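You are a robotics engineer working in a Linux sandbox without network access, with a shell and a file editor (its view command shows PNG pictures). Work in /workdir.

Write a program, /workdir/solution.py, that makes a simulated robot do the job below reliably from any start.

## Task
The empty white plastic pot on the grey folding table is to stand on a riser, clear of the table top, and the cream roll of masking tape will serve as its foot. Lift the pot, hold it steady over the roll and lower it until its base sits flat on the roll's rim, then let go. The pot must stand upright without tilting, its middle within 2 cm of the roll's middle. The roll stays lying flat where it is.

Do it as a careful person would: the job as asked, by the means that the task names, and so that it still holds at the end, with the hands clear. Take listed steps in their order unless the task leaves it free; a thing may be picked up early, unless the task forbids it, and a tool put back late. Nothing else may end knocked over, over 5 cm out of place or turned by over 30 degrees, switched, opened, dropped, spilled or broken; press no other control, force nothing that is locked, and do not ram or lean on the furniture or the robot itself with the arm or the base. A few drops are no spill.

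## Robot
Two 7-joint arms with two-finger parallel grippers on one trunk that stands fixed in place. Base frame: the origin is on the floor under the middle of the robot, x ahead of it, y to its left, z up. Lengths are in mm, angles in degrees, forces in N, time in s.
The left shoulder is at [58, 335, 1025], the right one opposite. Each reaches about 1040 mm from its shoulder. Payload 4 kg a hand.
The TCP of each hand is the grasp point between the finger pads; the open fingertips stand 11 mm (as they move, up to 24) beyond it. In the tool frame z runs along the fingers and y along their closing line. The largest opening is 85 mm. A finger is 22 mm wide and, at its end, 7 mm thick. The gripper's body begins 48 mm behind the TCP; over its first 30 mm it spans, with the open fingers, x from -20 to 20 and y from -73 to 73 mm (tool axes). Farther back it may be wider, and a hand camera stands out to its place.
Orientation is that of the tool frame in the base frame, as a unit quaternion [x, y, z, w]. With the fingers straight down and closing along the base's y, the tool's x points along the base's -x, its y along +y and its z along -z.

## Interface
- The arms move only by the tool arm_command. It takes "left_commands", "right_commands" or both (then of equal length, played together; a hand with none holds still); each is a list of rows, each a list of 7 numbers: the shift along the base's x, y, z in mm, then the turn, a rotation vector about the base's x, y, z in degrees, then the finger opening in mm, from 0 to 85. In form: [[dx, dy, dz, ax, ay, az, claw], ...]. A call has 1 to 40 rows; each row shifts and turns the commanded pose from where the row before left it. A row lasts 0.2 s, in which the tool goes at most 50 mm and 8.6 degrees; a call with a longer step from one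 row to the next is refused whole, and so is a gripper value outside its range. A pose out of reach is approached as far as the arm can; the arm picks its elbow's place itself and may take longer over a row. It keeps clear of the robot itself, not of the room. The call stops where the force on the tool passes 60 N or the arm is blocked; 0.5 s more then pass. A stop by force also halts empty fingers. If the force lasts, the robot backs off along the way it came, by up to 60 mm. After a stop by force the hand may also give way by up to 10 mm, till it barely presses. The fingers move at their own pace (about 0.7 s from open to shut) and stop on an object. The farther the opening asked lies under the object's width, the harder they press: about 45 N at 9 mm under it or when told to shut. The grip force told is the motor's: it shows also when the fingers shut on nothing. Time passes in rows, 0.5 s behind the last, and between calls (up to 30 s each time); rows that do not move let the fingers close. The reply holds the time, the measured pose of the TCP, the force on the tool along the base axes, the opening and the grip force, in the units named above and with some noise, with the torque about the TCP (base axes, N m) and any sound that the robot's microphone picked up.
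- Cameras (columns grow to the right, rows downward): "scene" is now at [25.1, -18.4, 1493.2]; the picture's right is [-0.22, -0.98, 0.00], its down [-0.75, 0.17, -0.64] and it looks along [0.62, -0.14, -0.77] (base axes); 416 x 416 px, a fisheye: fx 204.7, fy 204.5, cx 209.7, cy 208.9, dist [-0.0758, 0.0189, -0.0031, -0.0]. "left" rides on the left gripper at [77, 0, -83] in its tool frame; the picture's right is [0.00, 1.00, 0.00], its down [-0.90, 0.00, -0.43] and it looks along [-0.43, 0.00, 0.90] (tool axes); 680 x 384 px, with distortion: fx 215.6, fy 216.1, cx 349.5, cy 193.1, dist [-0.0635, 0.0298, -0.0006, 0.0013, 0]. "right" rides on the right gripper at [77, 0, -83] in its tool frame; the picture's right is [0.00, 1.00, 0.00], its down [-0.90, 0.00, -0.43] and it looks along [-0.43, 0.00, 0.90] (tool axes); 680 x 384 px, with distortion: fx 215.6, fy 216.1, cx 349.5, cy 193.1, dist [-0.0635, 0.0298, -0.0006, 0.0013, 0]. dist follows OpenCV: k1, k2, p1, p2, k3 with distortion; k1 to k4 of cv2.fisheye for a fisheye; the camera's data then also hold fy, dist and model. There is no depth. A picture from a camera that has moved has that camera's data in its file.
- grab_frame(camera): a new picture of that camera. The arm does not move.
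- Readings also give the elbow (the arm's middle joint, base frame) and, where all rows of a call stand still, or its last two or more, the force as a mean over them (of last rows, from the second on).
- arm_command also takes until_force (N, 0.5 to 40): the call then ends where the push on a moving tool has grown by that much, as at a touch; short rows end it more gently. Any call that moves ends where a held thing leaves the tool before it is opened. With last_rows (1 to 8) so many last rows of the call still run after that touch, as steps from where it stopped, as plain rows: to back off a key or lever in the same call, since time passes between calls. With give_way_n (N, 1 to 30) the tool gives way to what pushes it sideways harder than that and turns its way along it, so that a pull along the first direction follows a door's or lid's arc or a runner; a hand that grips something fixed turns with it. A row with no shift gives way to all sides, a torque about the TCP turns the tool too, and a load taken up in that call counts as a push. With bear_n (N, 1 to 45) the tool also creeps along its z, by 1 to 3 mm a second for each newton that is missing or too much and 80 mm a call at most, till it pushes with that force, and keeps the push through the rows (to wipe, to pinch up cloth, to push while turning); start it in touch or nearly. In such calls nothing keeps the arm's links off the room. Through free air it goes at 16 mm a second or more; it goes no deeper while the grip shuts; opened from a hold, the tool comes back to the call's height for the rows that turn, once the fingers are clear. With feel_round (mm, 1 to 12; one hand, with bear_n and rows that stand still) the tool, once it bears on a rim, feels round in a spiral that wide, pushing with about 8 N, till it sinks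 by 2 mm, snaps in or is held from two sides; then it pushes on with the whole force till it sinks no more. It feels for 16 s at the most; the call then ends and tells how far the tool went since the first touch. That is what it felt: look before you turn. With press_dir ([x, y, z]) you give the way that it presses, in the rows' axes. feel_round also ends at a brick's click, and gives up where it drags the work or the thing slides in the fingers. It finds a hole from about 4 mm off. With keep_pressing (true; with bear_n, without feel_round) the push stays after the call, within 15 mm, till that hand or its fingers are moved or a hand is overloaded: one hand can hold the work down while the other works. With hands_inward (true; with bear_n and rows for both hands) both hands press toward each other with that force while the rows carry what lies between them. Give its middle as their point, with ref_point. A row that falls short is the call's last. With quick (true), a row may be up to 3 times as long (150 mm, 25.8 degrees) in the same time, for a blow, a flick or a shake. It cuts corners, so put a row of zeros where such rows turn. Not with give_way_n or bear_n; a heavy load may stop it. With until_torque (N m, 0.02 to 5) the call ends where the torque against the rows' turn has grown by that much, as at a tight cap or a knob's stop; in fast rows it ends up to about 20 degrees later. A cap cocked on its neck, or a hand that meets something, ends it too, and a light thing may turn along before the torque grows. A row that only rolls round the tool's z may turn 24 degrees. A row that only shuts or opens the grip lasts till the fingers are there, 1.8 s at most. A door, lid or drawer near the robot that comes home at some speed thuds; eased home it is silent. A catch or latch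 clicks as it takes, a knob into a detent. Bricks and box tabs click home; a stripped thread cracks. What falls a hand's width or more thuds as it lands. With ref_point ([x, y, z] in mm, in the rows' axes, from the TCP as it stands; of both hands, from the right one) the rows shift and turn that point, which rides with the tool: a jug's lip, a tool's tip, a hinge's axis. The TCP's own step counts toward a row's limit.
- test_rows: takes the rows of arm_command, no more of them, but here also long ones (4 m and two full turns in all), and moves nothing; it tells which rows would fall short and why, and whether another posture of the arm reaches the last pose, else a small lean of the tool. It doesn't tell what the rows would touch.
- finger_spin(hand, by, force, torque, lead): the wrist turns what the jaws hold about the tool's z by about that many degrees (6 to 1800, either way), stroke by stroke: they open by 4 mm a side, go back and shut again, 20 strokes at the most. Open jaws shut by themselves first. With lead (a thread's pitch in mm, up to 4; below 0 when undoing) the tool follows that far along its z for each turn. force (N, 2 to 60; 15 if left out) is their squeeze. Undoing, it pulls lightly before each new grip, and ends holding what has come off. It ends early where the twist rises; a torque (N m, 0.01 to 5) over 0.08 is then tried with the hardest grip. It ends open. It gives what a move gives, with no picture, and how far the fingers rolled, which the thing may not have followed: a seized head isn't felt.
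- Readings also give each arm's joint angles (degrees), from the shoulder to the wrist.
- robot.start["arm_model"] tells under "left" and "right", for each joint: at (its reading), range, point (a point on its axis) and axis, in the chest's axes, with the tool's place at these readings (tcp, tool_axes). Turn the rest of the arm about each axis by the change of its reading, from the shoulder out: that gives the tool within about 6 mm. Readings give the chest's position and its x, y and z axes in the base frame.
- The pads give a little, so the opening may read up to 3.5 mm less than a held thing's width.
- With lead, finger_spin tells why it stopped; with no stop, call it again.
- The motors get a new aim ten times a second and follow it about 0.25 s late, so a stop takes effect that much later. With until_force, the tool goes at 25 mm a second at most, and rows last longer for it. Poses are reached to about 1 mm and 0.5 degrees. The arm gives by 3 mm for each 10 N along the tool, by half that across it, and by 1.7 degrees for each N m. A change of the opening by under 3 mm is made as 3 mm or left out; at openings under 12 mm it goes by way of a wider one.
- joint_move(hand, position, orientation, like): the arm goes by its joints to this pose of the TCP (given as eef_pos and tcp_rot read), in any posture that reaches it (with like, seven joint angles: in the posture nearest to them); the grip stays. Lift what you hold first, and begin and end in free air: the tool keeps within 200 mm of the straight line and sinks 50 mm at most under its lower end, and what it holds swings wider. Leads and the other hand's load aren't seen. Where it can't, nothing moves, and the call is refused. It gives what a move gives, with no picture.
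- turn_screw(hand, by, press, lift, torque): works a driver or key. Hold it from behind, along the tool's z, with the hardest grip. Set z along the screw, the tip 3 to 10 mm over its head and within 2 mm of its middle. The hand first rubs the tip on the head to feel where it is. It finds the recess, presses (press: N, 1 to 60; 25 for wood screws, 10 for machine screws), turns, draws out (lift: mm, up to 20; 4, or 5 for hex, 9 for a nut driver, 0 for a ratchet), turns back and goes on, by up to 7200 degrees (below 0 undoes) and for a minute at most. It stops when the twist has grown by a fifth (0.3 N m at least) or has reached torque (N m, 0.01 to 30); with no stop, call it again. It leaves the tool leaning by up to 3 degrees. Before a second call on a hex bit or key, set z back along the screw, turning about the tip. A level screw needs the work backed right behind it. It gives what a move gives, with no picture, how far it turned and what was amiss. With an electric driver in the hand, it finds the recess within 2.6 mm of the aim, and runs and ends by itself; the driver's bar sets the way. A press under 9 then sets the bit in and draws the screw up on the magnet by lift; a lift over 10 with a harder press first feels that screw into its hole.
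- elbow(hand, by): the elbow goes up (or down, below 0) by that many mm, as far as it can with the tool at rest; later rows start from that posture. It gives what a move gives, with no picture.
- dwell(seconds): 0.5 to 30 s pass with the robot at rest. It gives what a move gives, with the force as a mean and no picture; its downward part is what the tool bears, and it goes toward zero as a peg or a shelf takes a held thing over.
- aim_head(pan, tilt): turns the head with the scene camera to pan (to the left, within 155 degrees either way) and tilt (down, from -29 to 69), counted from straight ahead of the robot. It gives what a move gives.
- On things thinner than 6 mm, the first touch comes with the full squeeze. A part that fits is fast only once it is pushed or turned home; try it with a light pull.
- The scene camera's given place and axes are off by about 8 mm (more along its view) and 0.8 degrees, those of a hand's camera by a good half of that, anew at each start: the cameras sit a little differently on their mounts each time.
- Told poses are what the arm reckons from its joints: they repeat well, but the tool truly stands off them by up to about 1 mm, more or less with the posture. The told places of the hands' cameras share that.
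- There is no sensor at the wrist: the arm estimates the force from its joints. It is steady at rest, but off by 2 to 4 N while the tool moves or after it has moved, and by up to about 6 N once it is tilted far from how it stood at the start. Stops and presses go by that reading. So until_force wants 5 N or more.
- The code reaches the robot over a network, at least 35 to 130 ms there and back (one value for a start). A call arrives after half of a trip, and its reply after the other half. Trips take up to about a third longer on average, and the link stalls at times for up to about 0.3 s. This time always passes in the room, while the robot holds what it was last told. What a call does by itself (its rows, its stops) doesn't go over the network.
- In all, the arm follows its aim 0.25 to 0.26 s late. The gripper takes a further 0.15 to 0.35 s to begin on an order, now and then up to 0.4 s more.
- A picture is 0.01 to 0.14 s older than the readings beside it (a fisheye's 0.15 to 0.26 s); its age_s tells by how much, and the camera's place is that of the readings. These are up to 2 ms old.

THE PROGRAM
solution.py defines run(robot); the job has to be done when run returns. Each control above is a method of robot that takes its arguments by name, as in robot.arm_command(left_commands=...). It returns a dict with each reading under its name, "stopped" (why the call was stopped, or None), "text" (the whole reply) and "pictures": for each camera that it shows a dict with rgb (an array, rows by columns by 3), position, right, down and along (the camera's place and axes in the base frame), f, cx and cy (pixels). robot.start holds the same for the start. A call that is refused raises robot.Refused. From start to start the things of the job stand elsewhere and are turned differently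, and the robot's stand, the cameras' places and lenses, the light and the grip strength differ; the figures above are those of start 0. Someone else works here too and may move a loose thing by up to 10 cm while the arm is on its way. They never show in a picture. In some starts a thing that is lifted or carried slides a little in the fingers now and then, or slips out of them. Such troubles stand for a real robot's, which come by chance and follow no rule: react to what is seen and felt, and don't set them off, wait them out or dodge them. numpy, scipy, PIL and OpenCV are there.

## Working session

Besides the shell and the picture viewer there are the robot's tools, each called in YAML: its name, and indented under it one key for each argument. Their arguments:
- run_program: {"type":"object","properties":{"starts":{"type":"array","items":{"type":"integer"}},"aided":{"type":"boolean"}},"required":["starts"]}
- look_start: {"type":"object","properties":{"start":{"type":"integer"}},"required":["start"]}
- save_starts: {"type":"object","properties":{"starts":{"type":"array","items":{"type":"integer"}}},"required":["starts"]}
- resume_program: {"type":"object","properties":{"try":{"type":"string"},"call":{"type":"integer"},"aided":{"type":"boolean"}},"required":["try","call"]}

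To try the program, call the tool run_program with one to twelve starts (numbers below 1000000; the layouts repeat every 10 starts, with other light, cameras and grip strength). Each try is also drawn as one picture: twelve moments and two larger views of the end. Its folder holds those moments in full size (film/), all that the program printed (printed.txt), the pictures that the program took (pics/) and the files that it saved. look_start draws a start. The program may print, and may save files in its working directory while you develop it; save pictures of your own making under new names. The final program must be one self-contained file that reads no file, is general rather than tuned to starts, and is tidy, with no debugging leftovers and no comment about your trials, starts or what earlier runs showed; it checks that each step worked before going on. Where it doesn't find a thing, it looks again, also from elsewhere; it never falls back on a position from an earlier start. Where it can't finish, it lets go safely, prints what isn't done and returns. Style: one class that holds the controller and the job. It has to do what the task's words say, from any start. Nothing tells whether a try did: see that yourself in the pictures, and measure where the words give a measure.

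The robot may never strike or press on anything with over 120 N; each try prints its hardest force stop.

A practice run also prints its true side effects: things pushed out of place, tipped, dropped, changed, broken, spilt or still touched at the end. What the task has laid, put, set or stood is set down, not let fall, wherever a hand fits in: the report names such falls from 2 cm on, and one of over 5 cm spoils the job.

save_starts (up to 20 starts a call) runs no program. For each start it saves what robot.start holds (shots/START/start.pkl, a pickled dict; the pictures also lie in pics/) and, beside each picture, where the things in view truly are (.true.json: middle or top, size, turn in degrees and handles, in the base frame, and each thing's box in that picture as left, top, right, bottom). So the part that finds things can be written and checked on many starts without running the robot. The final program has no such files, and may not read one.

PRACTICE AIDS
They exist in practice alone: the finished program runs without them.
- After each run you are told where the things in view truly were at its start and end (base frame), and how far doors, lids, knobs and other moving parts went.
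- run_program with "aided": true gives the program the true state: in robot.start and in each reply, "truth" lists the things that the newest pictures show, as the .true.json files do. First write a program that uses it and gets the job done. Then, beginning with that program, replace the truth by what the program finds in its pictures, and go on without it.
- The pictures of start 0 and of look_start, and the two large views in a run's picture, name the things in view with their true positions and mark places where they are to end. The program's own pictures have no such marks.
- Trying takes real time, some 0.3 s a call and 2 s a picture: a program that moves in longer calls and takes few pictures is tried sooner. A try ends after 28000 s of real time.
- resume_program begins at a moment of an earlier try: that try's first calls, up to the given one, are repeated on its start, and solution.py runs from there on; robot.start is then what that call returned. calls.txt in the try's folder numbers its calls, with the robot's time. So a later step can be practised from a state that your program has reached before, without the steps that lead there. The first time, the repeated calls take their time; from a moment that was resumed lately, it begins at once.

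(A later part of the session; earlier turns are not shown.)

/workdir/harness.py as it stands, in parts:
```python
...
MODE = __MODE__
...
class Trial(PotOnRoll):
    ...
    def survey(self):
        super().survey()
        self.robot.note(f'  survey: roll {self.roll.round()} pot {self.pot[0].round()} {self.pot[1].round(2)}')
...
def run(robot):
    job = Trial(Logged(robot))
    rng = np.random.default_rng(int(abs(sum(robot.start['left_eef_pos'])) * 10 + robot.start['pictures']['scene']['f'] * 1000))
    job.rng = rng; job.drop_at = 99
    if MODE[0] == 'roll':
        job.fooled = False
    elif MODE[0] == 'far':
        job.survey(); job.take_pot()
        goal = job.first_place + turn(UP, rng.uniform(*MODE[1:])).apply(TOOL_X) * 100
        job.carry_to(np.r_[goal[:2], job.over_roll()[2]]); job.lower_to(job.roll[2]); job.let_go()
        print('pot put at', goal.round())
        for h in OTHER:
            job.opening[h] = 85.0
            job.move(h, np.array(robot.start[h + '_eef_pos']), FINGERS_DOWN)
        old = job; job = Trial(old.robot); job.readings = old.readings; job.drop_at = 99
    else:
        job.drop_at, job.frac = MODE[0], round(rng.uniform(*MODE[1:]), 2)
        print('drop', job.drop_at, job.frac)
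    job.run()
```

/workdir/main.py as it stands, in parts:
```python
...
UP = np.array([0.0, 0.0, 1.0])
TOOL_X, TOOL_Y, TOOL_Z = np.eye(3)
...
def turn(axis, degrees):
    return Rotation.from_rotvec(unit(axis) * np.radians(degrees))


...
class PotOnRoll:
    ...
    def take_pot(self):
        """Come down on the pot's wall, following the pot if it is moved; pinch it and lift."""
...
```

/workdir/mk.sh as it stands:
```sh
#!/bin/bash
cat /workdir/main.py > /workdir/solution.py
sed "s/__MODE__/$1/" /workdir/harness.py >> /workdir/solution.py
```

run_program:
  starts: [220,221,222,223,224,225,226,229]
  aided: true

```text
start 220: the program ran to its end; ended at 39 s after 35 calls; force stops 0; side effects: none; picture: runs/011_start220/film.png
truly, at the start (base frame, mm): mixing pot middle [693.0, 71.0, 790.0], turned 135.0 degrees; masking tape roll middle [526.0, -23.0, 759.0], turned 83.0 degrees; abrasive disc middle [449.0, -173.0, 766.0], turned 135.0 degrees; organizer latch middle [545.0, -262.0, 794.0], turned to -0.0 degrees (shut 0.0, open 70.0); abrasive disc carton middle [431.0, -198.0, 750.0], turned -135.0 degrees; wire nut middle [583.0, -357.0, 751.0], turned -177.0 degrees; corner bracket middle [640.0, -301.0, 759.0], turned 149.0 degrees; organizer lid middle [716.0, -332.0, 799.0], turned to -0.0 degrees (shut 0.0, open 110.0); corner bracket middle [682.0, -258.0, 759.0], turned 164.0 degrees
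truly, at the end (base frame, mm): mixing pot middle [528.0, -25.0, 838.0], turned 127.0 degrees; masking tape roll middle [526.0, -23.0, 759.0], turned 83.0 degrees; organizer latch middle [545.0, -262.0, 794.0], turned to -0.0 degrees (shut 0.0, open 70.0); abrasive disc middle [449.0, -173.0, 766.0], turned 135.0 degrees; abrasive disc carton middle [431.0, -198.0, 750.0], turned -135.0 degrees; organizer lid middle [716.0, -332.0, 799.0], turned to -0.0 degrees (shut 0.0, open 110.0); corner bracket middle [640.0, -301.0, 759.0], turned 149.0 degrees; corner bracket middle [682.0, -258.0, 759.0], turned 164.0 degrees; screw organizer middle [716.0, -334.0, 766.0], turned -135.0 degrees; corner bracket middle [753.0, -414.0, 759.0], turned 142.0 degrees; driver bit middle [739.0, -201.0, 742.0], turned 135.0 degrees
truly, parts that move: organizer latch turns from 0 (shut) to 70 (open) degrees: -0 at the start, -0 to -0 on the way, -0 at the end; organizer lid turns from 0 (shut) to 110 (open) degrees: -0 at the start, -0 to -0 on the way, -0 at the end
roll seems off by [ 41. -69.   0.]
Done: the pot stands on the roll, 2.7 mm off its middle.

start 221: the program ran to its end; ended at 33 s after 27 calls; force stops 0; side effects: none; picture: runs/011_start221/film.png
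truly, at the start (base frame, mm): mixing pot middle [693.0, 0.0, 790.0], turned 135.0 degrees; masking tape roll middle [583.0, -166.0, 759.0], turned 26.0 degrees; organizer latch middle [545.0, -333.0, 794.0], turned to -0.0 degrees (shut 0.0, open 70.0); abrasive disc middle [449.0, -244.0, 766.0], turned 135.0 degrees; abrasive disc carton middle [431.0, -269.0, 750.0], turned -135.0 degrees; corner bracket middle [640.0, -371.0, 759.0], turned 149.0 degrees; wire nut middle [583.0, -428.0, 751.0], turned -177.0 degrees; corner bracket middle [682.0, -329.0, 759.0], turned 164.0 degrees; organizer lid middle [716.0, -403.0, 799.0], turned to -0.0 degrees (shut 0.0, open 110.0); screw organizer middle [716.0, -404.0, 766.0], turned -135.0 degrees
truly, at the end (base frame, mm): mixing pot middle [584.0, -166.0, 838.0], turned 133.0 degrees; masking tape roll middle [583.0, -166.0, 759.0], turned 26.0 degrees; organizer latch middle [545.0, -333.0, 794.0], turned to -0.0 degrees (shut 0.0, open 70.0); abrasive disc middle [449.0, -244.0, 766.0], turned 135.0 degrees; abrasive disc carton middle [431.0, -269.0, 750.0], turned -135.0 degrees; corner bracket middle [640.0, -371.0, 759.0], turned 149.0 degrees; organizer lid middle [716.0, -403.0, 799.0], turned to -0.0 degrees (shut 0.0, open 110.0); corner bracket middle [682.0, -329.0, 759.0], turned 164.0 degrees; screw organizer middle [716.0, -404.0, 766.0], turned -135.0 degrees; corner bracket middle [753.0, -484.0, 759.0], turned 142.0 degrees
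truly, parts that move: organizer latch turns from 0 (shut) to 70 (open) degrees: -0 at the start, -0 to -0 on the way, -0 at the end; organizer lid turns from 0 (shut) to 110 (open) degrees: -0 at the start, -0 to -0 on the way, -0 at the end
roll seems off by [40. 10.  0.]
Done: the pot stands on the roll, 1.1 mm off its middle.

start 222: the program ran to its end; ended at 36 s after 33 calls; force stops 0; side effects: none; picture: runs/011_start222/film.png
truly, at the start (base frame, mm): mixing pot middle [658.0, 106.0, 790.0], turned 135.0 degrees; masking tape roll middle [549.0, -25.0, 759.0], turned 114.0 degrees; organizer latch middle [510.0, -227.0, 794.0], turned to -0.0 degrees (shut 0.0, open 70.0); abrasive disc middle [414.0, -138.0, 766.0], turned 135.0 degrees; abrasive disc carton middle [396.0, -163.0, 750.0], turned -135.0 degrees; organizer lid middle [681.0, -297.0, 799.0], turned to -0.0 degrees (shut 0.0, open 110.0); corner bracket middle [605.0, -265.0, 759.0], turned 149.0 degrees; wire nut middle [548.0, -322.0, 751.0], turned -177.0 degrees; corner bracket middle [647.0, -223.0, 759.0], turned 164.0 degrees; screw organizer middle [680.0, -298.0, 766.0], turned -135.0 degrees; driver bit middle [746.0, -123.0, 742.0], turned 135.0 degrees; wire nut middle [661.0, -435.0, 751.0], turned 140.0 degrees; corner bracket middle [760.0, -336.0, 759.0], turned -166.0 degrees; wire nut middle [619.0, -477.0, 751.0], turned -179.0 degrees
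truly, at the end (base frame, mm): mixing pot middle [550.0, -25.0, 838.0], turned 134.0 degrees; masking tape roll middle [549.0, -25.0, 759.0], turned 114.0 degrees; organizer latch middle [510.0, -227.0, 794.0], turned to -0.0 degrees (shut 0.0, open 70.0); wire nut middle [548.0, -322.0, 751.0], turned -177.0 degrees; organizer lid middle [681.0, -297.0, 799.0], turned to -0.0 degrees (shut 0.0, open 110.0); corner bracket middle [605.0, -265.0, 759.0], turned 149.0 degrees; wire nut middle [619.0, -477.0, 751.0], turned -179.0 degrees; abrasive disc middle [414.0, -138.0, 766.0], turned 135.0 degrees; abrasive disc carton middle [396.0, -163.0, 750.0], turned -135.0 degrees; screw organizer middle [680.0, -298.0, 766.0], turned -135.0 degrees; corner bracket middle [647.0, -223.0, 759.0], turned 164.0 degrees; corner bracket middle [718.0, -378.0, 759.0], turned 142.0 degrees
truly, parts that move: organizer latch turns from 0 (shut) to 70 (open) degrees: -0 at the start, -0 to -0 on the way, -0 at the end; organizer lid turns from 0 (shut) to 110 (open) degrees: -0 at the start, -0 to -0 on the way, -0 at the end
roll seems off by [85. 14.  0.]
Done: the pot stands on the roll, 0.6 mm off its middle.

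start 223: the program ran to its end; ended at 35 s after 27 calls; force stops 0; side effects: none; picture: runs/011_start223/film.png
truly, at the start (base frame, mm): mixing pot middle [693.0, 71.0, 790.0], turned 135.0 degrees; masking tape roll middle [585.0, -47.0, 759.0], turned -41.0 degrees; organizer latch middle [545.0, -262.0, 794.0], turned to -0.0 degrees (shut 0.0, open 70.0); abrasive disc middle [449.0, -173.0, 766.0], turned 135.0 degrees; abrasive disc carton middle [431.0, -198.0, 750.0], turned -135.0 degrees; corner bracket middle [640.0, -301.0, 759.0], turned 149.0 degrees; corner bracket middle [682.0, -258.0, 759.0], turned 164.0 degrees; wire nut middle [583.0, -357.0, 751.0], turned -177.0 degrees; organizer lid middle [716.0, -332.0, 799.0], turned to -0.0 degrees (shut 0.0, open 110.0); driver bit middle [739.0, -201.0, 742.0], turned 135.0 degrees; screw organizer middle [716.0, -334.0, 766.0], turned -135.0 degrees; driver bit middle [781.0, -159.0, 742.0], turned 135.0 degrees; corner bracket middle [753.0, -414.0, 759.0], turned 142.0 degrees
truly, at the end (base frame, mm): mixing pot middle [586.0, -48.0, 838.0], turned 122.0 degrees; masking tape roll middle [585.0, -47.0, 759.0], turned -41.0 degrees; organizer latch middle [545.0, -262.0, 794.0], turned to -0.0 degrees (shut 0.0, open 70.0); wire nut middle [583.0, -357.0, 751.0], turned -177.0 degrees; abrasive disc middle [449.0, -173.0, 766.0], turned 135.0 degrees; abrasive disc carton middle [431.0, -198.0, 750.0], turned -135.0 degrees; organizer lid middle [716.0, -332.0, 799.0], turned to -0.0 degrees (shut 0.0, open 110.0); corner bracket middle [640.0, -301.0, 759.0], turned 149.0 degrees; wire nut middle [654.0, -513.0, 751.0], turned -179.0 degrees; corner bracket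 middle [682.0, -258.0, 759.0], turned 164.0 degrees; screw organizer middle [716.0, -334.0, 766.0], turned -135.0 degrees; corner bracket middle [753.0, -414.0, 759.0], turned 142.0 degrees; corner bracket middle [795.0, -371.0, 759.0], turned -166.0 degrees
truly, parts that move: organizer latch turns from 0 (shut) to 70 (open) degrees: -0 at the start, -0 to -0 on the way, -0 at the end; organizer lid turns from 0 (shut) to 110 (open) degrees: -0 at the start, -0 to -0 on the way, -0 at the end
roll seems off by [-39. -31.   0.]
Done: the pot stands on the roll, 1.9 mm off its middle.

start 224: the program ran to its end; ended at 35 s after 27 calls; force stops 0; side effects: none; picture: runs/011_start224/film.png
truly, at the start (base frame, mm): mixing pot middle [658.0, 35.0, 790.0], turned 135.0 degrees; masking tape roll middle [538.0, -84.0, 759.0], turned 144.0 degrees; abrasive disc middle [414.0, -209.0, 766.0], turned 135.0 degrees; organizer latch middle [510.0, -297.0, 794.0], turned to -0.0 degrees (shut 0.0, open 70.0); abrasive disc carton middle [396.0, -233.0, 750.0], turned -135.0 degrees; corner bracket middle [605.0, -336.0, 759.0], turned 149.0 degrees; wire nut middle [548.0, -392.0, 751.0], turned -177.0 degrees; corner bracket middle [647.0, -293.0, 759.0], turned 164.0 degrees; organizer lid middle [681.0, -368.0, 799.0], turned to -0.0 degrees (shut 0.0, open 110.0)
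truly, at the end (base frame, mm): mixing pot middle [540.0, -86.0, 838.0], turned 131.0 degrees; masking tape roll middle [538.0, -84.0, 759.0], turned 144.0 degrees; organizer latch middle [510.0, -297.0, 794.0], turned to -0.0 degrees (shut 0.0, open 70.0); wire nut middle [548.0, -392.0, 751.0], turned -177.0 degrees; organizer lid middle [681.0, -368.0, 799.0], turned to -0.0 degrees (shut 0.0, open 110.0); abrasive disc middle [414.0, -209.0, 766.0], turned 135.0 degrees; corner bracket middle [605.0, -336.0, 759.0], turned 149.0 degrees; abrasive disc carton middle [396.0, -233.0, 750.0], turned -135.0 degrees; corner bracket middle [647.0, -293.0, 759.0], turned 164.0 degrees; screw organizer middle [680.0, -369.0, 766.0], turned -135.0 degrees; wire nut middle [619.0, -548.0, 751.0], turned -179.0 degrees; wire nut middle [661.0, -506.0, 751.0], turned 140.0 degrees; corner bracket middle [718.0, -449.0, 759.0], turned 142.0 degrees; corner bracket middle [760.0, -407.0, 759.0], turned -166.0 degrees; driver bit middle [746.0, -194.0, 742.0], turned 135.0 degrees
truly, parts that move: organizer latch turns from 0 (shut) to 70 (open) degrees: -0 at the start, -0 to -0 on the way, -0 at the end; organizer lid turns from 0 (shut) to 110 (open) degrees: -0 at the start, -0 to -0 on the way, -0 at the end
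roll seems off by [-49. -42.   0.]
Done: the pot stands on the roll, 1.0 mm off its middle.

start 225: the program ran to its end; ended at 39 s after 31 calls; force stops 0; side effects: none; picture: runs/011_start225/film.png
truly, at the start (base frame, mm): mixing pot middle [693.0, 71.0, 790.0], turned 135.0 degrees; masking tape roll middle [546.0, 6.0, 759.0], turned 81.0 degrees; abrasive disc middle [449.0, -173.0, 766.0], turned 135.0 degrees; organizer latch middle [545.0, -262.0, 794.0], turned to -0.0 degrees (shut 0.0, open 70.0); abrasive disc carton middle [431.0, -198.0, 750.0], turned -135.0 degrees; wire nut middle [583.0, -357.0, 751.0], turned -177.0 degrees; corner bracket middle [640.0, -301.0, 759.0], turned 149.0 degrees; corner bracket middle [682.0, -258.0, 759.0], turned 164.0 degrees; organizer lid middle [716.0, -332.0, 799.0], turned to -0.0 degrees (shut 0.0, open 110.0)
truly, at the end (base frame, mm): mixing pot middle [546.0, 7.0, 838.0], turned 132.0 degrees; masking tape roll middle [546.0, 6.0, 759.0], turned 81.0 degrees; organizer latch middle [545.0, -262.0, 794.0], turned to -0.0 degrees (shut 0.0, open 70.0); wire nut middle [583.0, -357.0, 751.0], turned -177.0 degrees; abrasive disc middle [449.0, -173.0, 766.0], turned 135.0 degrees; abrasive disc carton middle [431.0, -198.0, 750.0], turned -135.0 degrees; organizer lid middle [716.0, -332.0, 799.0], turned to -0.0 degrees (shut 0.0, open 110.0); corner bracket middle [640.0, -301.0, 759.0], turned 149.0 degrees; wire nut middle [654.0, -513.0, 751.0], turned -179.0 degrees; corner bracket middle [682.0, -258.0, 759.0], turned 164.0 degrees; screw organizer middle [716.0, -334.0, 766.0], turned -135.0 degrees; wire nut middle [696.0, -470.0, 751.0], turned 140.0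 degrees; corner bracket middle [753.0, -414.0, 759.0], turned 142.0 degrees
truly, parts that move: organizer latch turns from 0 (shut) to 70 (open) degrees: -0 at the start, -0 to -0 on the way, -0 at the end; organizer lid turns from 0 (shut) to 110 (open) degrees: -0 at the start, -0 to -0 on the way, -0 at the end
roll seems off by [87. 39.  0.]
Done: the pot stands on the roll, 1.5 mm off its middle.

start 226: the program ran to its end; ended at 39 s after 33 calls; force stops 0; side effects: none; picture: runs/011_start226/film.png
truly, at the start (base frame, mm): mixing pot middle [728.0, 35.0, 790.0], turned 135.0 degrees; masking tape roll middle [599.0, -103.0, 759.0], turned -81.0 degrees; organizer latch middle [580.0, -297.0, 794.0], turned to -0.0 degrees (shut 0.0, open 70.0); abrasive disc middle [484.0, -209.0, 766.0], turned 135.0 degrees; abrasive disc carton middle [467.0, -233.0, 750.0], turned -135.0 degrees; wire nut middle [619.0, -392.0, 751.0], turned -177.0 degrees; corner bracket middle [675.0, -336.0, 759.0], turned 149.0 degrees; organizer lid middle [751.0, -368.0, 799.0], turned to -0.0 degrees (shut 0.0, open 110.0); corner bracket middle [718.0, -293.0, 759.0], turned 164.0 degrees; screw organizer middle [751.0, -369.0, 766.0], turned -135.0 degrees
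truly, at the end (base frame, mm): mixing pot middle [601.0, -102.0, 838.0], turned 127.0 degrees; masking tape roll middle [599.0, -103.0, 759.0], turned -81.0 degrees; organizer latch middle [580.0, -297.0, 794.0], turned to -0.0 degrees (shut 0.0, open 70.0); abrasive disc middle [484.0, -209.0, 766.0], turned 135.0 degrees; abrasive disc carton middle [467.0, -233.0, 750.0], turned -135.0 degrees; corner bracket middle [675.0, -336.0, 759.0], turned 149.0 degrees; organizer lid middle [751.0, -368.0, 799.0], turned to -0.0 degrees (shut 0.0, open 110.0); corner bracket middle [718.0, -293.0, 759.0], turned 164.0 degrees; screw organizer middle [751.0, -369.0, 766.0], turned -135.0 degrees; corner bracket middle [788.0, -449.0, 759.0], turned 142.0 degrees
truly, parts that move: organizer latch turns from 0 (shut) to 70 (open) degrees: -0 at the start, -0 to -0 on the way, -0 at the end; organizer lid turns from 0 (shut) to 110 (open) degrees: -0 at the start, -0 to -0 on the way, -0 at the end
roll seems off by [62. 54.  0.]
Done: the pot stands on the roll, 1.2 mm off its middle.

start 229: the program ran to its end; ended at 35 s after 27 calls; force stops 0; side effects: none; picture: runs/011_start229/film.png
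truly, at the start (base frame, mm): mixing pot middle [728.0, 35.0, 790.0], turned 135.0 degrees; masking tape roll middle [619.0, -101.0, 759.0], turned 47.0 degrees; organizer latch middle [580.0, -297.0, 794.0], turned to -0.0 degrees (shut 0.0, open 70.0); abrasive disc middle [484.0, -209.0, 766.0], turned 135.0 degrees; abrasive disc carton middle [467.0, -233.0, 750.0], turned -135.0 degrees; wire nut middle [619.0, -392.0, 751.0], turned -177.0 degrees; corner bracket middle [675.0, -336.0, 759.0], turned 149.0 degrees; corner bracket middle [718.0, -293.0, 759.0], turned 164.0 degrees; organizer lid middle [751.0, -368.0, 799.0], turned to -0.0 degrees (shut 0.0, open 110.0); screw organizer middle [751.0, -369.0, 766.0], turned -135.0 degrees; driver bit middle [816.0, -194.0, 742.0], turned 135.0 degrees
truly, at the end (base frame, mm): mixing pot middle [620.0, -103.0, 838.0], turned 127.0 degrees; masking tape roll middle [619.0, -101.0, 759.0], turned 47.0 degrees; organizer latch middle [580.0, -297.0, 794.0], turned to -0.0 degrees (shut 0.0, open 70.0); abrasive disc middle [484.0, -209.0, 766.0], turned 135.0 degrees; abrasive disc carton middle [467.0, -233.0, 750.0], turned -135.0 degrees; corner bracket middle [675.0, -336.0, 759.0], turned 149.0 degrees; organizer lid middle [751.0, -368.0, 799.0], turned to -0.0 degrees (shut 0.0, open 110.0); corner bracket middle [718.0, -293.0, 759.0], turned 164.0 degrees; screw organizer middle [751.0, -369.0, 766.0], turned -135.0 degrees; corner bracket middle [788.0, -449.0, 759.0], turned 142.0 degrees
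truly, parts that move: organizer latch turns from 0 (shut) to 70 (open) degrees: -0 at the start, -0 to -0 on the way, -0 at the end; organizer lid turns from 0 (shut) to 110 (open) degrees: -0 at the start, -0 to -0 on the way, -0 at the end
roll seems off by [-36.  25.   0.]
Done: the pot stands on the roll, 3.8 mm off its middle.
```

```bash
cd /workdir && ./mk.sh "('far', -10, 40)" && python3 -c "import solution"
```

```text
(no output)
```

run_program:
  starts: [231,236,238,239]
  aided: true

```text
start 231: the program ran to its end; ended at 69 s after 47 calls; force stops 0; side effects: none; picture: runs/012_start231/film.png
truly, at the start (base frame, mm): mixing pot middle [693.0, 0.0, 790.0], turned 135.0 degrees; masking tape roll middle [583.0, -166.0, 759.0], turned 26.0 degrees; organizer latch middle [545.0, -333.0, 794.0], turned to -0.0 degrees (shut 0.0, open 70.0); abrasive disc middle [449.0, -244.0, 766.0], turned 135.0 degrees; abrasive disc carton middle [431.0, -269.0, 750.0], turned -135.0 degrees; wire nut middle [583.0, -428.0, 751.0], turned -177.0 degrees; corner bracket middle [640.0, -371.0, 759.0], turned 149.0 degrees; organizer lid middle [716.0, -403.0, 799.0], turned to -0.0 degrees (shut 0.0, open 110.0); corner bracket middle [682.0, -329.0, 759.0], turned 164.0 degrees; screw organizer middle [716.0, -404.0, 766.0], turned -135.0 degrees; driver bit middle [739.0, -272.0, 742.0], turned 135.0 degrees; driver bit middle [781.0, -229.0, 742.0], turned 135.0 degrees; wire nut middle [696.0, -541.0, 751.0], turned 140.0 degrees; wire nut middle [654.0, -583.0, 751.0], turned -179.0 degrees
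truly, at the end (base frame, mm): mixing pot middle [584.0, -166.0, 838.0], turned 173.0 degrees; masking tape roll middle [583.0, -166.0, 759.0], turned 26.0 degrees; organizer latch middle [545.0, -333.0, 794.0], turned to -0.0 degrees (shut 0.0, open 70.0); abrasive disc middle [449.0, -244.0, 766.0], turned 135.0 degrees; abrasive disc carton middle [431.0, -269.0, 750.0], turned -135.0 degrees; wire nut middle [583.0, -428.0, 751.0], turned -177.0 degrees; corner bracket middle [640.0, -371.0, 759.0], turned 149.0 degrees; organizer lid middle [716.0, -403.0, 799.0], turned to -0.0 degrees (shut 0.0, open 110.0); corner bracket middle [682.0, -329.0, 759.0], turned 164.0 degrees; screw organizer middle [716.0, -404.0, 766.0], turned -135.0 degrees; driver bit middle [739.0, -272.0, 742.0], turned 135.0 degrees; corner bracket middle [753.0, -484.0, 759.0], turned 142.0 degrees; corner bracket middle [795.0, -442.0, 759.0], turned -166.0 degrees
truly, parts that move: organizer latch turns from 0 (shut) to 70 (open) degrees: -0 at the start, -0 to -0 on the way, -0 at the end; organizer lid turns from 0 (shut) to 110 (open) degrees: -0 at the start, -0 to -0 on the way, -0 at the end
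pot put at [789.  18. 731.]
Done: the pot stands on the roll, 3.4 mm off its middle.

start 236: the program crashed; ended at 16 s after 21 calls; force stops 0; side effects: mixing pot is still touched; picture: runs/012_start236/film.png
truly, at the start (base frame, mm): mixing pot middle [728.0, 35.0, 790.0], turned 135.0 degrees; masking tape roll middle [599.0, -103.0, 759.0], turned -81.0 degrees; organizer latch middle [580.0, -297.0, 794.0], turned to -0.0 degrees (shut 0.0, open 70.0); abrasive disc middle [484.0, -209.0, 766.0], turned 135.0 degrees; abrasive disc carton middle [467.0, -233.0, 750.0], turned -135.0 degrees; wire nut middle [619.0, -392.0, 751.0], turned -177.0 degrees; corner bracket middle [675.0, -336.0, 759.0], turned 149.0 degrees; corner bracket middle [718.0, -293.0, 759.0], turned 164.0 degrees; organizer lid middle [751.0, -368.0, 799.0], turned to -0.0 degrees (shut 0.0, open 110.0); screw organizer middle [751.0, -369.0, 766.0], turned -135.0 degrees; driver bit middle [816.0, -194.0, 742.0], turned 135.0 degrees; wire nut middle [732.0, -506.0, 751.0], turned 140.0 degrees
truly, at the end (base frame, mm): mixing pot middle [720.0, 33.0, 868.0], turned 127.0 degrees; masking tape roll middle [599.0, -103.0, 759.0], turned -81.0 degrees; organizer latch middle [580.0, -297.0, 794.0], turned to -0.0 degrees (shut 0.0, open 70.0); abrasive disc middle [484.0, -209.0, 766.0], turned 135.0 degrees; abrasive disc carton middle [467.0, -233.0, 750.0], turned -135.0 degrees; corner bracket middle [675.0, -336.0, 759.0], turned 149.0 degrees; organizer lid middle [751.0, -368.0, 799.0], turned to -0.0 degrees (shut 0.0, open 110.0); corner bracket middle [718.0, -293.0, 759.0], turned 164.0 degrees; screw organizer middle [751.0, -369.0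, 766.0], turned -135.0 degrees; corner bracket middle [788.0, -449.0, 759.0], turned 142.0 degrees
truly, parts that move: organizer latch turns from 0 (shut) to 70 (open) degrees: -0 at the start, -0 to -0 on the way, -0 at the end; organizer lid turns from 0 (shut) to 110 (open) degrees: -0 at the start, -0 to -0 on the way, -0 at the end
Traceback (most recent call last):
  File "solution.py", line 828, in run
    job.carry_to(np.r_[goal[:2], job.over_roll()[2]]); job.lower_to(job.roll[2]); job.let_go()
    ~~~~~~~~~~~~^^^^^^^^^^^^^^^^^^^^^^^^^^^^^^^^^^^^^
  File "solution.py", line 806, in carry_to
    super().carry_to(foot)
    ~~~~~~~~~~~~~~~~^^^^^^
  File "solution.py", line 658, in carry_to
    raise RuntimeError("this grip does not reach the place")
RuntimeError: this grip does not reach the place

start 238: the program crashed; ended at 21 s after 27 calls; force stops 0; side effects: mixing pot is still touched; picture: runs/012_start238/film.png
truly, at the start (base frame, mm): mixing pot middle [728.0, 106.0, 790.0], turned 135.0 degrees; masking tape roll middle [598.0, -8.0, 759.0], turned -61.0 degrees; abrasive disc middle [484.0, -138.0, 766.0], turned 135.0 degrees; organizer latch middle [580.0, -227.0, 794.0], turned to -0.0 degrees (shut 0.0, open 70.0); abrasive disc carton middle [467.0, -163.0, 750.0], turned -135.0 degrees
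truly, at the end (base frame, mm): mixing pot middle [662.0, 110.0, 869.0], turned 138.0 degrees; masking tape roll middle [598.0, -8.0, 759.0], turned -61.0 degrees; organizer latch middle [580.0, -227.0, 794.0], turned to -0.0 degrees (shut 0.0, open 70.0); abrasive disc middle [484.0, -138.0, 766.0], turned 135.0 degrees; abrasive disc carton middle [467.0, -163.0, 750.0], turned -135.0 degrees; organizer lid middle [751.0, -297.0, 799.0], turned to -0.0 degrees (shut 0.0, open 110.0); screw organizer middle [751.0, -298.0, 766.0], turned -135.0 degrees; corner bracket middle [788.0, -378.0, 759.0], turned 142.0 degrees
truly, parts that move: organizer latch turns from 0 (shut) to 70 (open) degrees: -0 at the start, -0 to -0 on the way, -0 at the end; organizer lid turns from 0 (shut) to 110 (open) degrees: -0 at the start, -0 to -0 on the way, -0 at the end
Traceback (most recent call last):
  File "solution.py", line 828, in run
    job.carry_to(np.r_[goal[:2], job.over_roll()[2]]); job.lower_to(job.roll[2]); job.let_go()
    ~~~~~~~~~~~~^^^^^^^^^^^^^^^^^^^^^^^^^^^^^^^^^^^^^
  File "solution.py", line 806, in carry_to
    super().carry_to(foot)
    ~~~~~~~~~~~~~~~~^^^^^^
  File "solution.py", line 658, in carry_to
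    raise RuntimeError("this grip does not reach the place")
RuntimeError: this grip does not reach the place

start 239: the program ran to its end; ended at 76 s after 52 calls; force stops 0; side effects: none; picture: runs/012_start239/film.png
truly, at the start (base frame, mm): mixing pot middle [728.0, 35.0, 790.0], turned 135.0 degrees; masking tape roll middle [619.0, -101.0, 759.0], turned 47.0 degrees; organizer latch middle [580.0, -297.0, 794.0], turned to -0.0 degrees (shut 0.0, open 70.0); abrasive disc middle [484.0, -209.0, 766.0], turned 135.0 degrees; abrasive disc carton middle [467.0, -233.0, 750.0], turned -135.0 degrees; wire nut middle [619.0, -392.0, 751.0], turned -177.0 degrees; corner bracket middle [675.0, -336.0, 759.0], turned 149.0 degrees; corner bracket middle [718.0, -293.0, 759.0], turned 164.0 degrees; organizer lid middle [751.0, -368.0, 799.0], turned to -0.0 degrees (shut 0.0, open 110.0); driver bit middle [774.0, -237.0, 742.0], turned 135.0 degrees; screw organizer middle [751.0, -369.0, 766.0], turned -135.0 degrees; wire nut middle [732.0, -506.0, 751.0], turned 140.0 degrees
truly, at the end (base frame, mm): mixing pot middle [622.0, -101.0, 838.0], turned 133.0 degrees; masking tape roll middle [619.0, -101.0, 759.0], turned 47.0 degrees; organizer latch middle [580.0, -297.0, 794.0], turned to -0.0 degrees (shut 0.0, open 70.0); abrasive disc middle [484.0, -209.0, 766.0], turned 135.0 degrees; wire nut middle [619.0, -392.0, 751.0], turned -177.0 degrees; abrasive disc carton middle [467.0, -233.0, 750.0], turned -135.0 degrees; corner bracket middle [675.0, -336.0, 759.0], turned 149.0 degrees; organizer lid middle [751.0, -368.0, 799.0], turned to -0.0 degrees (shut 0.0, open 110.0); corner bracket middle [718.0, -293.0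, 759.0], turned 164.0 degrees; screw organizer middle [751.0, -369.0, 766.0], turned -135.0 degrees; corner bracket middle [788.0, -449.0, 759.0], turned 142.0 degrees; driver bit middle [774.0, -237.0, 742.0], turned 135.0 degrees
truly, parts that move: organizer latch turns from 0 (shut) to 70 (open) degrees: -0 at the start, -0 to -0 on the way, -0 at the end; organizer lid turns from 0 (shut) to 110 (open) degrees: -0 at the start, -0 to -0 on the way, -0 at the end
pot put at [828.  55. 731.]
Done: the pot stands on the roll, 6.2 mm off its middle.
```

```bash
cd /workdir && tail -22 runs/012_start239/log.txt | cut -c1-150 | grep -v grab_frame; python3 - <<'EOF'
s=open('harness.py').read()
a='''        job.survey(); job.take_pot()
        goal = job.first_place + turn(UP, rng.uniform(*MODE[1:])).apply(TOOL_X) * 100
'''
b='''        job.survey()
        goal = job.first_place + turn(UP, rng.uniform(*MODE[1:])).apply(TOOL_X) * 100
        job.over_roll = lambda: np.r_[goal[:2], job.roll[2] + 40]
        job.take_pot()
'''
assert a in s
open('harness.py','w').write(s.replace(a,b))
EOF
./mk.sh "('far', -15, 5)"
```

```text
  rest: shift 4.161051492539304 pot [828.  54. 732.] [0. 0. 1.] table 732
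50.5 arm_command take_pot l n=2 pos=[767.0, 38.0, 881.0] w=44.5 F=[0.4, -0.6, 2.1] stop=None
  rest: shift 1.047893446588022 pot [827.  53. 732.] [0. 0. 1.] table 732
54.1 arm_command take_pot l n=13 pos=[779.0, 25.0, 823.0] w=44.5 F=[1.6, -1.9, 2.2] stop=None
55.5 arm_command take_pot/set_jaws l n=1 pos=[779.0, 25.0, 823.0] w=6.2 F=[1.6, -1.7, 1.9] stop=None
57.1 arm_command carry/carry l n=5 pos=[779.0, 25.0, 901.0] w=6.2 F=[1.4, -0.4, 0.6] stop=None
  held: pot [827.  53. 809.] tilt 1.1 roll [ 619. -106.  732.]
 test_rows carry_to/reaches every row is in reach
61.6 arm_command carry/carry l n=16 pos=[578.0, -127.0, 902.0] w=6.2 F=[0.6, 1.7, 0.5] stop=None
  held: pot [624. -99. 810.] tilt 0.3 roll [ 624. -100.  732.]
65.5 arm_command place_pot/lower_to l n=14 pos=[578.0, -128.0, 870.0] w=6.2 F=[0.5, 0.1, 2.1] stop=stopped in row 14 (left hand): the force on the too
  held: pot [ 625. -100.  779.] tilt 0.3 roll [622. -99. 732.]
67.3 arm_command let_go/set_jaws l n=1 pos=[578.0, -127.0, 869.0] w=44.1 F=[1.6, -0.4, 0.3] stop=None
69.5 arm_command let_go l n=8 pos=[558.0, -107.0, 976.0] w=44.1 F=[0.2, 0.1, 1.3] stop=None
70.5 arm_command check_result l n=2 pos=[572.0, -133.0, 995.0] w=44.1 F=[1.3, -1.1, 0.4] stop=None
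75.9 arm_command check_result/watch l n=18 pos=[478.0, 355.0, 1068.0] w=85.0 F=[1.7, -1.2, 1.7] stop=None
```

run_program:
  starts: [236,238,249]
  aided: true

```text
start 236: the program ran to its end; ended at 101 s after 61 calls; force stops 0; side effects: none; picture: runs/013_start236/film.png
truly, at the start (base frame, mm): mixing pot middle [728.0, 35.0, 790.0], turned 135.0 degrees; masking tape roll middle [599.0, -103.0, 759.0], turned -81.0 degrees; organizer latch middle [580.0, -297.0, 794.0], turned to -0.0 degrees (shut 0.0, open 70.0); abrasive disc middle [484.0, -209.0, 766.0], turned 135.0 degrees; abrasive disc carton middle [467.0, -233.0, 750.0], turned -135.0 degrees; wire nut middle [619.0, -392.0, 751.0], turned -177.0 degrees; corner bracket middle [675.0, -336.0, 759.0], turned 149.0 degrees; corner bracket middle [718.0, -293.0, 759.0], turned 164.0 degrees; organizer lid middle [751.0, -368.0, 799.0], turned to -0.0 degrees (shut 0.0, open 110.0); screw organizer middle [751.0, -369.0, 766.0], turned -135.0 degrees; driver bit middle [816.0, -194.0, 742.0], turned 135.0 degrees; wire nut middle [732.0, -506.0, 751.0], turned 140.0 degrees
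truly, at the end (base frame, mm): mixing pot middle [597.0, -102.0, 838.0], turned 132.0 degrees; masking tape roll middle [599.0, -103.0, 759.0], turned -81.0 degrees; organizer latch middle [580.0, -297.0, 794.0], turned to -0.0 degrees (shut 0.0, open 70.0); abrasive disc middle [484.0, -209.0, 766.0], turned 135.0 degrees; abrasive disc carton middle [467.0, -233.0, 750.0], turned -135.0 degrees; wire nut middle [619.0, -392.0, 751.0], turned -177.0 degrees; corner bracket middle [675.0, -336.0, 759.0], turned 149.0 degrees; organizer lid middle [751.0, -368.0, 799.0], turned to -0.0 degrees (shut 0.0, open 110.0); corner bracket middle [718.0, -293.0, 759.0], turned 164.0 degrees; screw organizer middle [751.0, -369.0, 766.0], turned -135.0 degrees; corner bracket middle [788.0, -449.0, 759.0], turned 142.0 degrees
truly, parts that move: organizer latch turns from 0 (shut) to 70 (open) degrees: -0 at the start, -0 to -0 on the way, -0 at the end; organizer lid turns from 0 (shut) to 110 (open) degrees: -0 at the start, -0 to -0 on the way, -0 at the end
pot put at [833.  31. 737.]
Setback: this slanted grip hides the roll, so the pot has to be taken anew.
Done: the pot stands on the roll, 3.5 mm off its middle.

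start 238: the program ran to its end; ended at 92 s after 61 calls; force stops 0; side effects: none; picture: runs/013_start238/film.png
truly, at the start (base frame, mm): mixing pot middle [728.0, 106.0, 790.0], turned 135.0 degrees; masking tape roll middle [598.0, -8.0, 759.0], turned -61.0 degrees; abrasive disc middle [484.0, -138.0, 766.0], turned 135.0 degrees; organizer latch middle [580.0, -227.0, 794.0], turned to -0.0 degrees (shut 0.0, open 70.0); abrasive disc carton middle [467.0, -163.0, 750.0], turned -135.0 degrees
truly, at the end (base frame, mm): mixing pot middle [599.0, -7.0, 838.0], turned 137.0 degrees; masking tape roll middle [597.0, -8.0, 759.0], turned -61.0 degrees; organizer latch middle [580.0, -227.0, 794.0], turned to -0.0 degrees (shut 0.0, open 70.0); abrasive disc carton middle [467.0, -163.0, 750.0], turned -135.0 degrees; abrasive disc middle [484.0, -138.0, 766.0], turned 135.0 degrees; corner bracket middle [675.0, -265.0, 759.0], turned 149.0 degrees; organizer lid middle [751.0, -297.0, 799.0], turned to -0.0 degrees (shut 0.0, open 110.0); screw organizer middle [751.0, -298.0, 766.0], turned -135.0 degrees; corner bracket middle [718.0, -223.0, 759.0], turned 164.0 degrees; corner bracket middle [788.0, -378.0, 759.0], turned 142.0 degrees
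truly, parts that move: organizer latch turns from 0 (shut) to 70 (open) degrees: -0 at the start, -0 to -0 on the way, -0 at the end; organizer lid turns from 0 (shut) to 110 (open) degrees: -0 at the start, -0 to -0 on the way, -0 at the end
pot put at [840.  89. 730.]
Setback: this slanted grip hides the roll, so the pot has to be taken anew.
Done: the pot stands on the roll, 0.8 mm off its middle.

start 249: the program ran to its end; ended at 158 s after 98 calls; force stops 0; side effects: none; picture: runs/013_start249/film.png
truly, at the start (base frame, mm): mixing pot middle [728.0, 35.0, 790.0], turned 135.0 degrees; masking tape roll middle [619.0, -101.0, 759.0], turned 47.0 degrees; organizer latch middle [580.0, -297.0, 794.0], turned to -0.0 degrees (shut 0.0, open 70.0); abrasive disc middle [484.0, -209.0, 766.0], turned 135.0 degrees; abrasive disc carton middle [467.0, -233.0, 750.0], turned -135.0 degrees; wire nut middle [619.0, -392.0, 751.0], turned -177.0 degrees; corner bracket middle [675.0, -336.0, 759.0], turned 149.0 degrees; organizer lid middle [751.0, -368.0, 799.0], turned to -0.0 degrees (shut 0.0, open 110.0); corner bracket middle [718.0, -293.0, 759.0], turned 164.0 degrees; screw organizer middle [751.0, -369.0, 766.0], turned -135.0 degrees
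truly, at the end (base frame, mm): mixing pot middle [618.0, -102.0, 838.0], turned 158.0 degrees; masking tape roll middle [619.0, -101.0, 759.0], turned 47.0 degrees; organizer latch middle [580.0, -297.0, 794.0], turned to -0.0 degrees (shut 0.0, open 70.0); wire nut middle [576.0, -435.0, 751.0], turned 168.0 degrees; abrasive disc middle [484.0, -209.0, 766.0], turned 135.0 degrees; wire nut middle [619.0, -392.0, 751.0], turned -177.0 degrees; abrasive disc carton middle [467.0, -233.0, 750.0], turned -135.0 degrees; corner bracket middle [675.0, -336.0, 759.0], turned 149.0 degrees; organizer lid middle [751.0, -368.0, 799.0], turned to -0.0 degrees (shut 0.0, open 110.0); corner bracket middle [718.0, -293.0, 759.0], turned 164.0 degrees; wire nut middle [689.0, -548.0, 751.0], turned -179.0 degrees; screw organizer middle [751.0, -369.0, 766.0], turned -135.0 degrees; corner bracket middle [788.0, -449.0, 759.0], turned 142.0 degrees
truly, parts that move: organizer latch turns from 0 (shut) to 70 (open) degrees: -0 at the start, -0 to -0 on the way, -0 at the end; organizer lid turns from 0 (shut) to 110 (open) degrees: -0 at the start, -0 to -0 on the way, -0 at the end
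pot put at [827.   6. 726.]
Setback: this slanted grip hides the roll, so the pot has to be taken anew.
Setback: this slanted grip hides the roll, so the pot has to be taken anew.
Setback: this slanted grip hides the roll, so the pot has to be taken anew.
Done: the pot stands on the roll, 1.9 mm off its middle.
```

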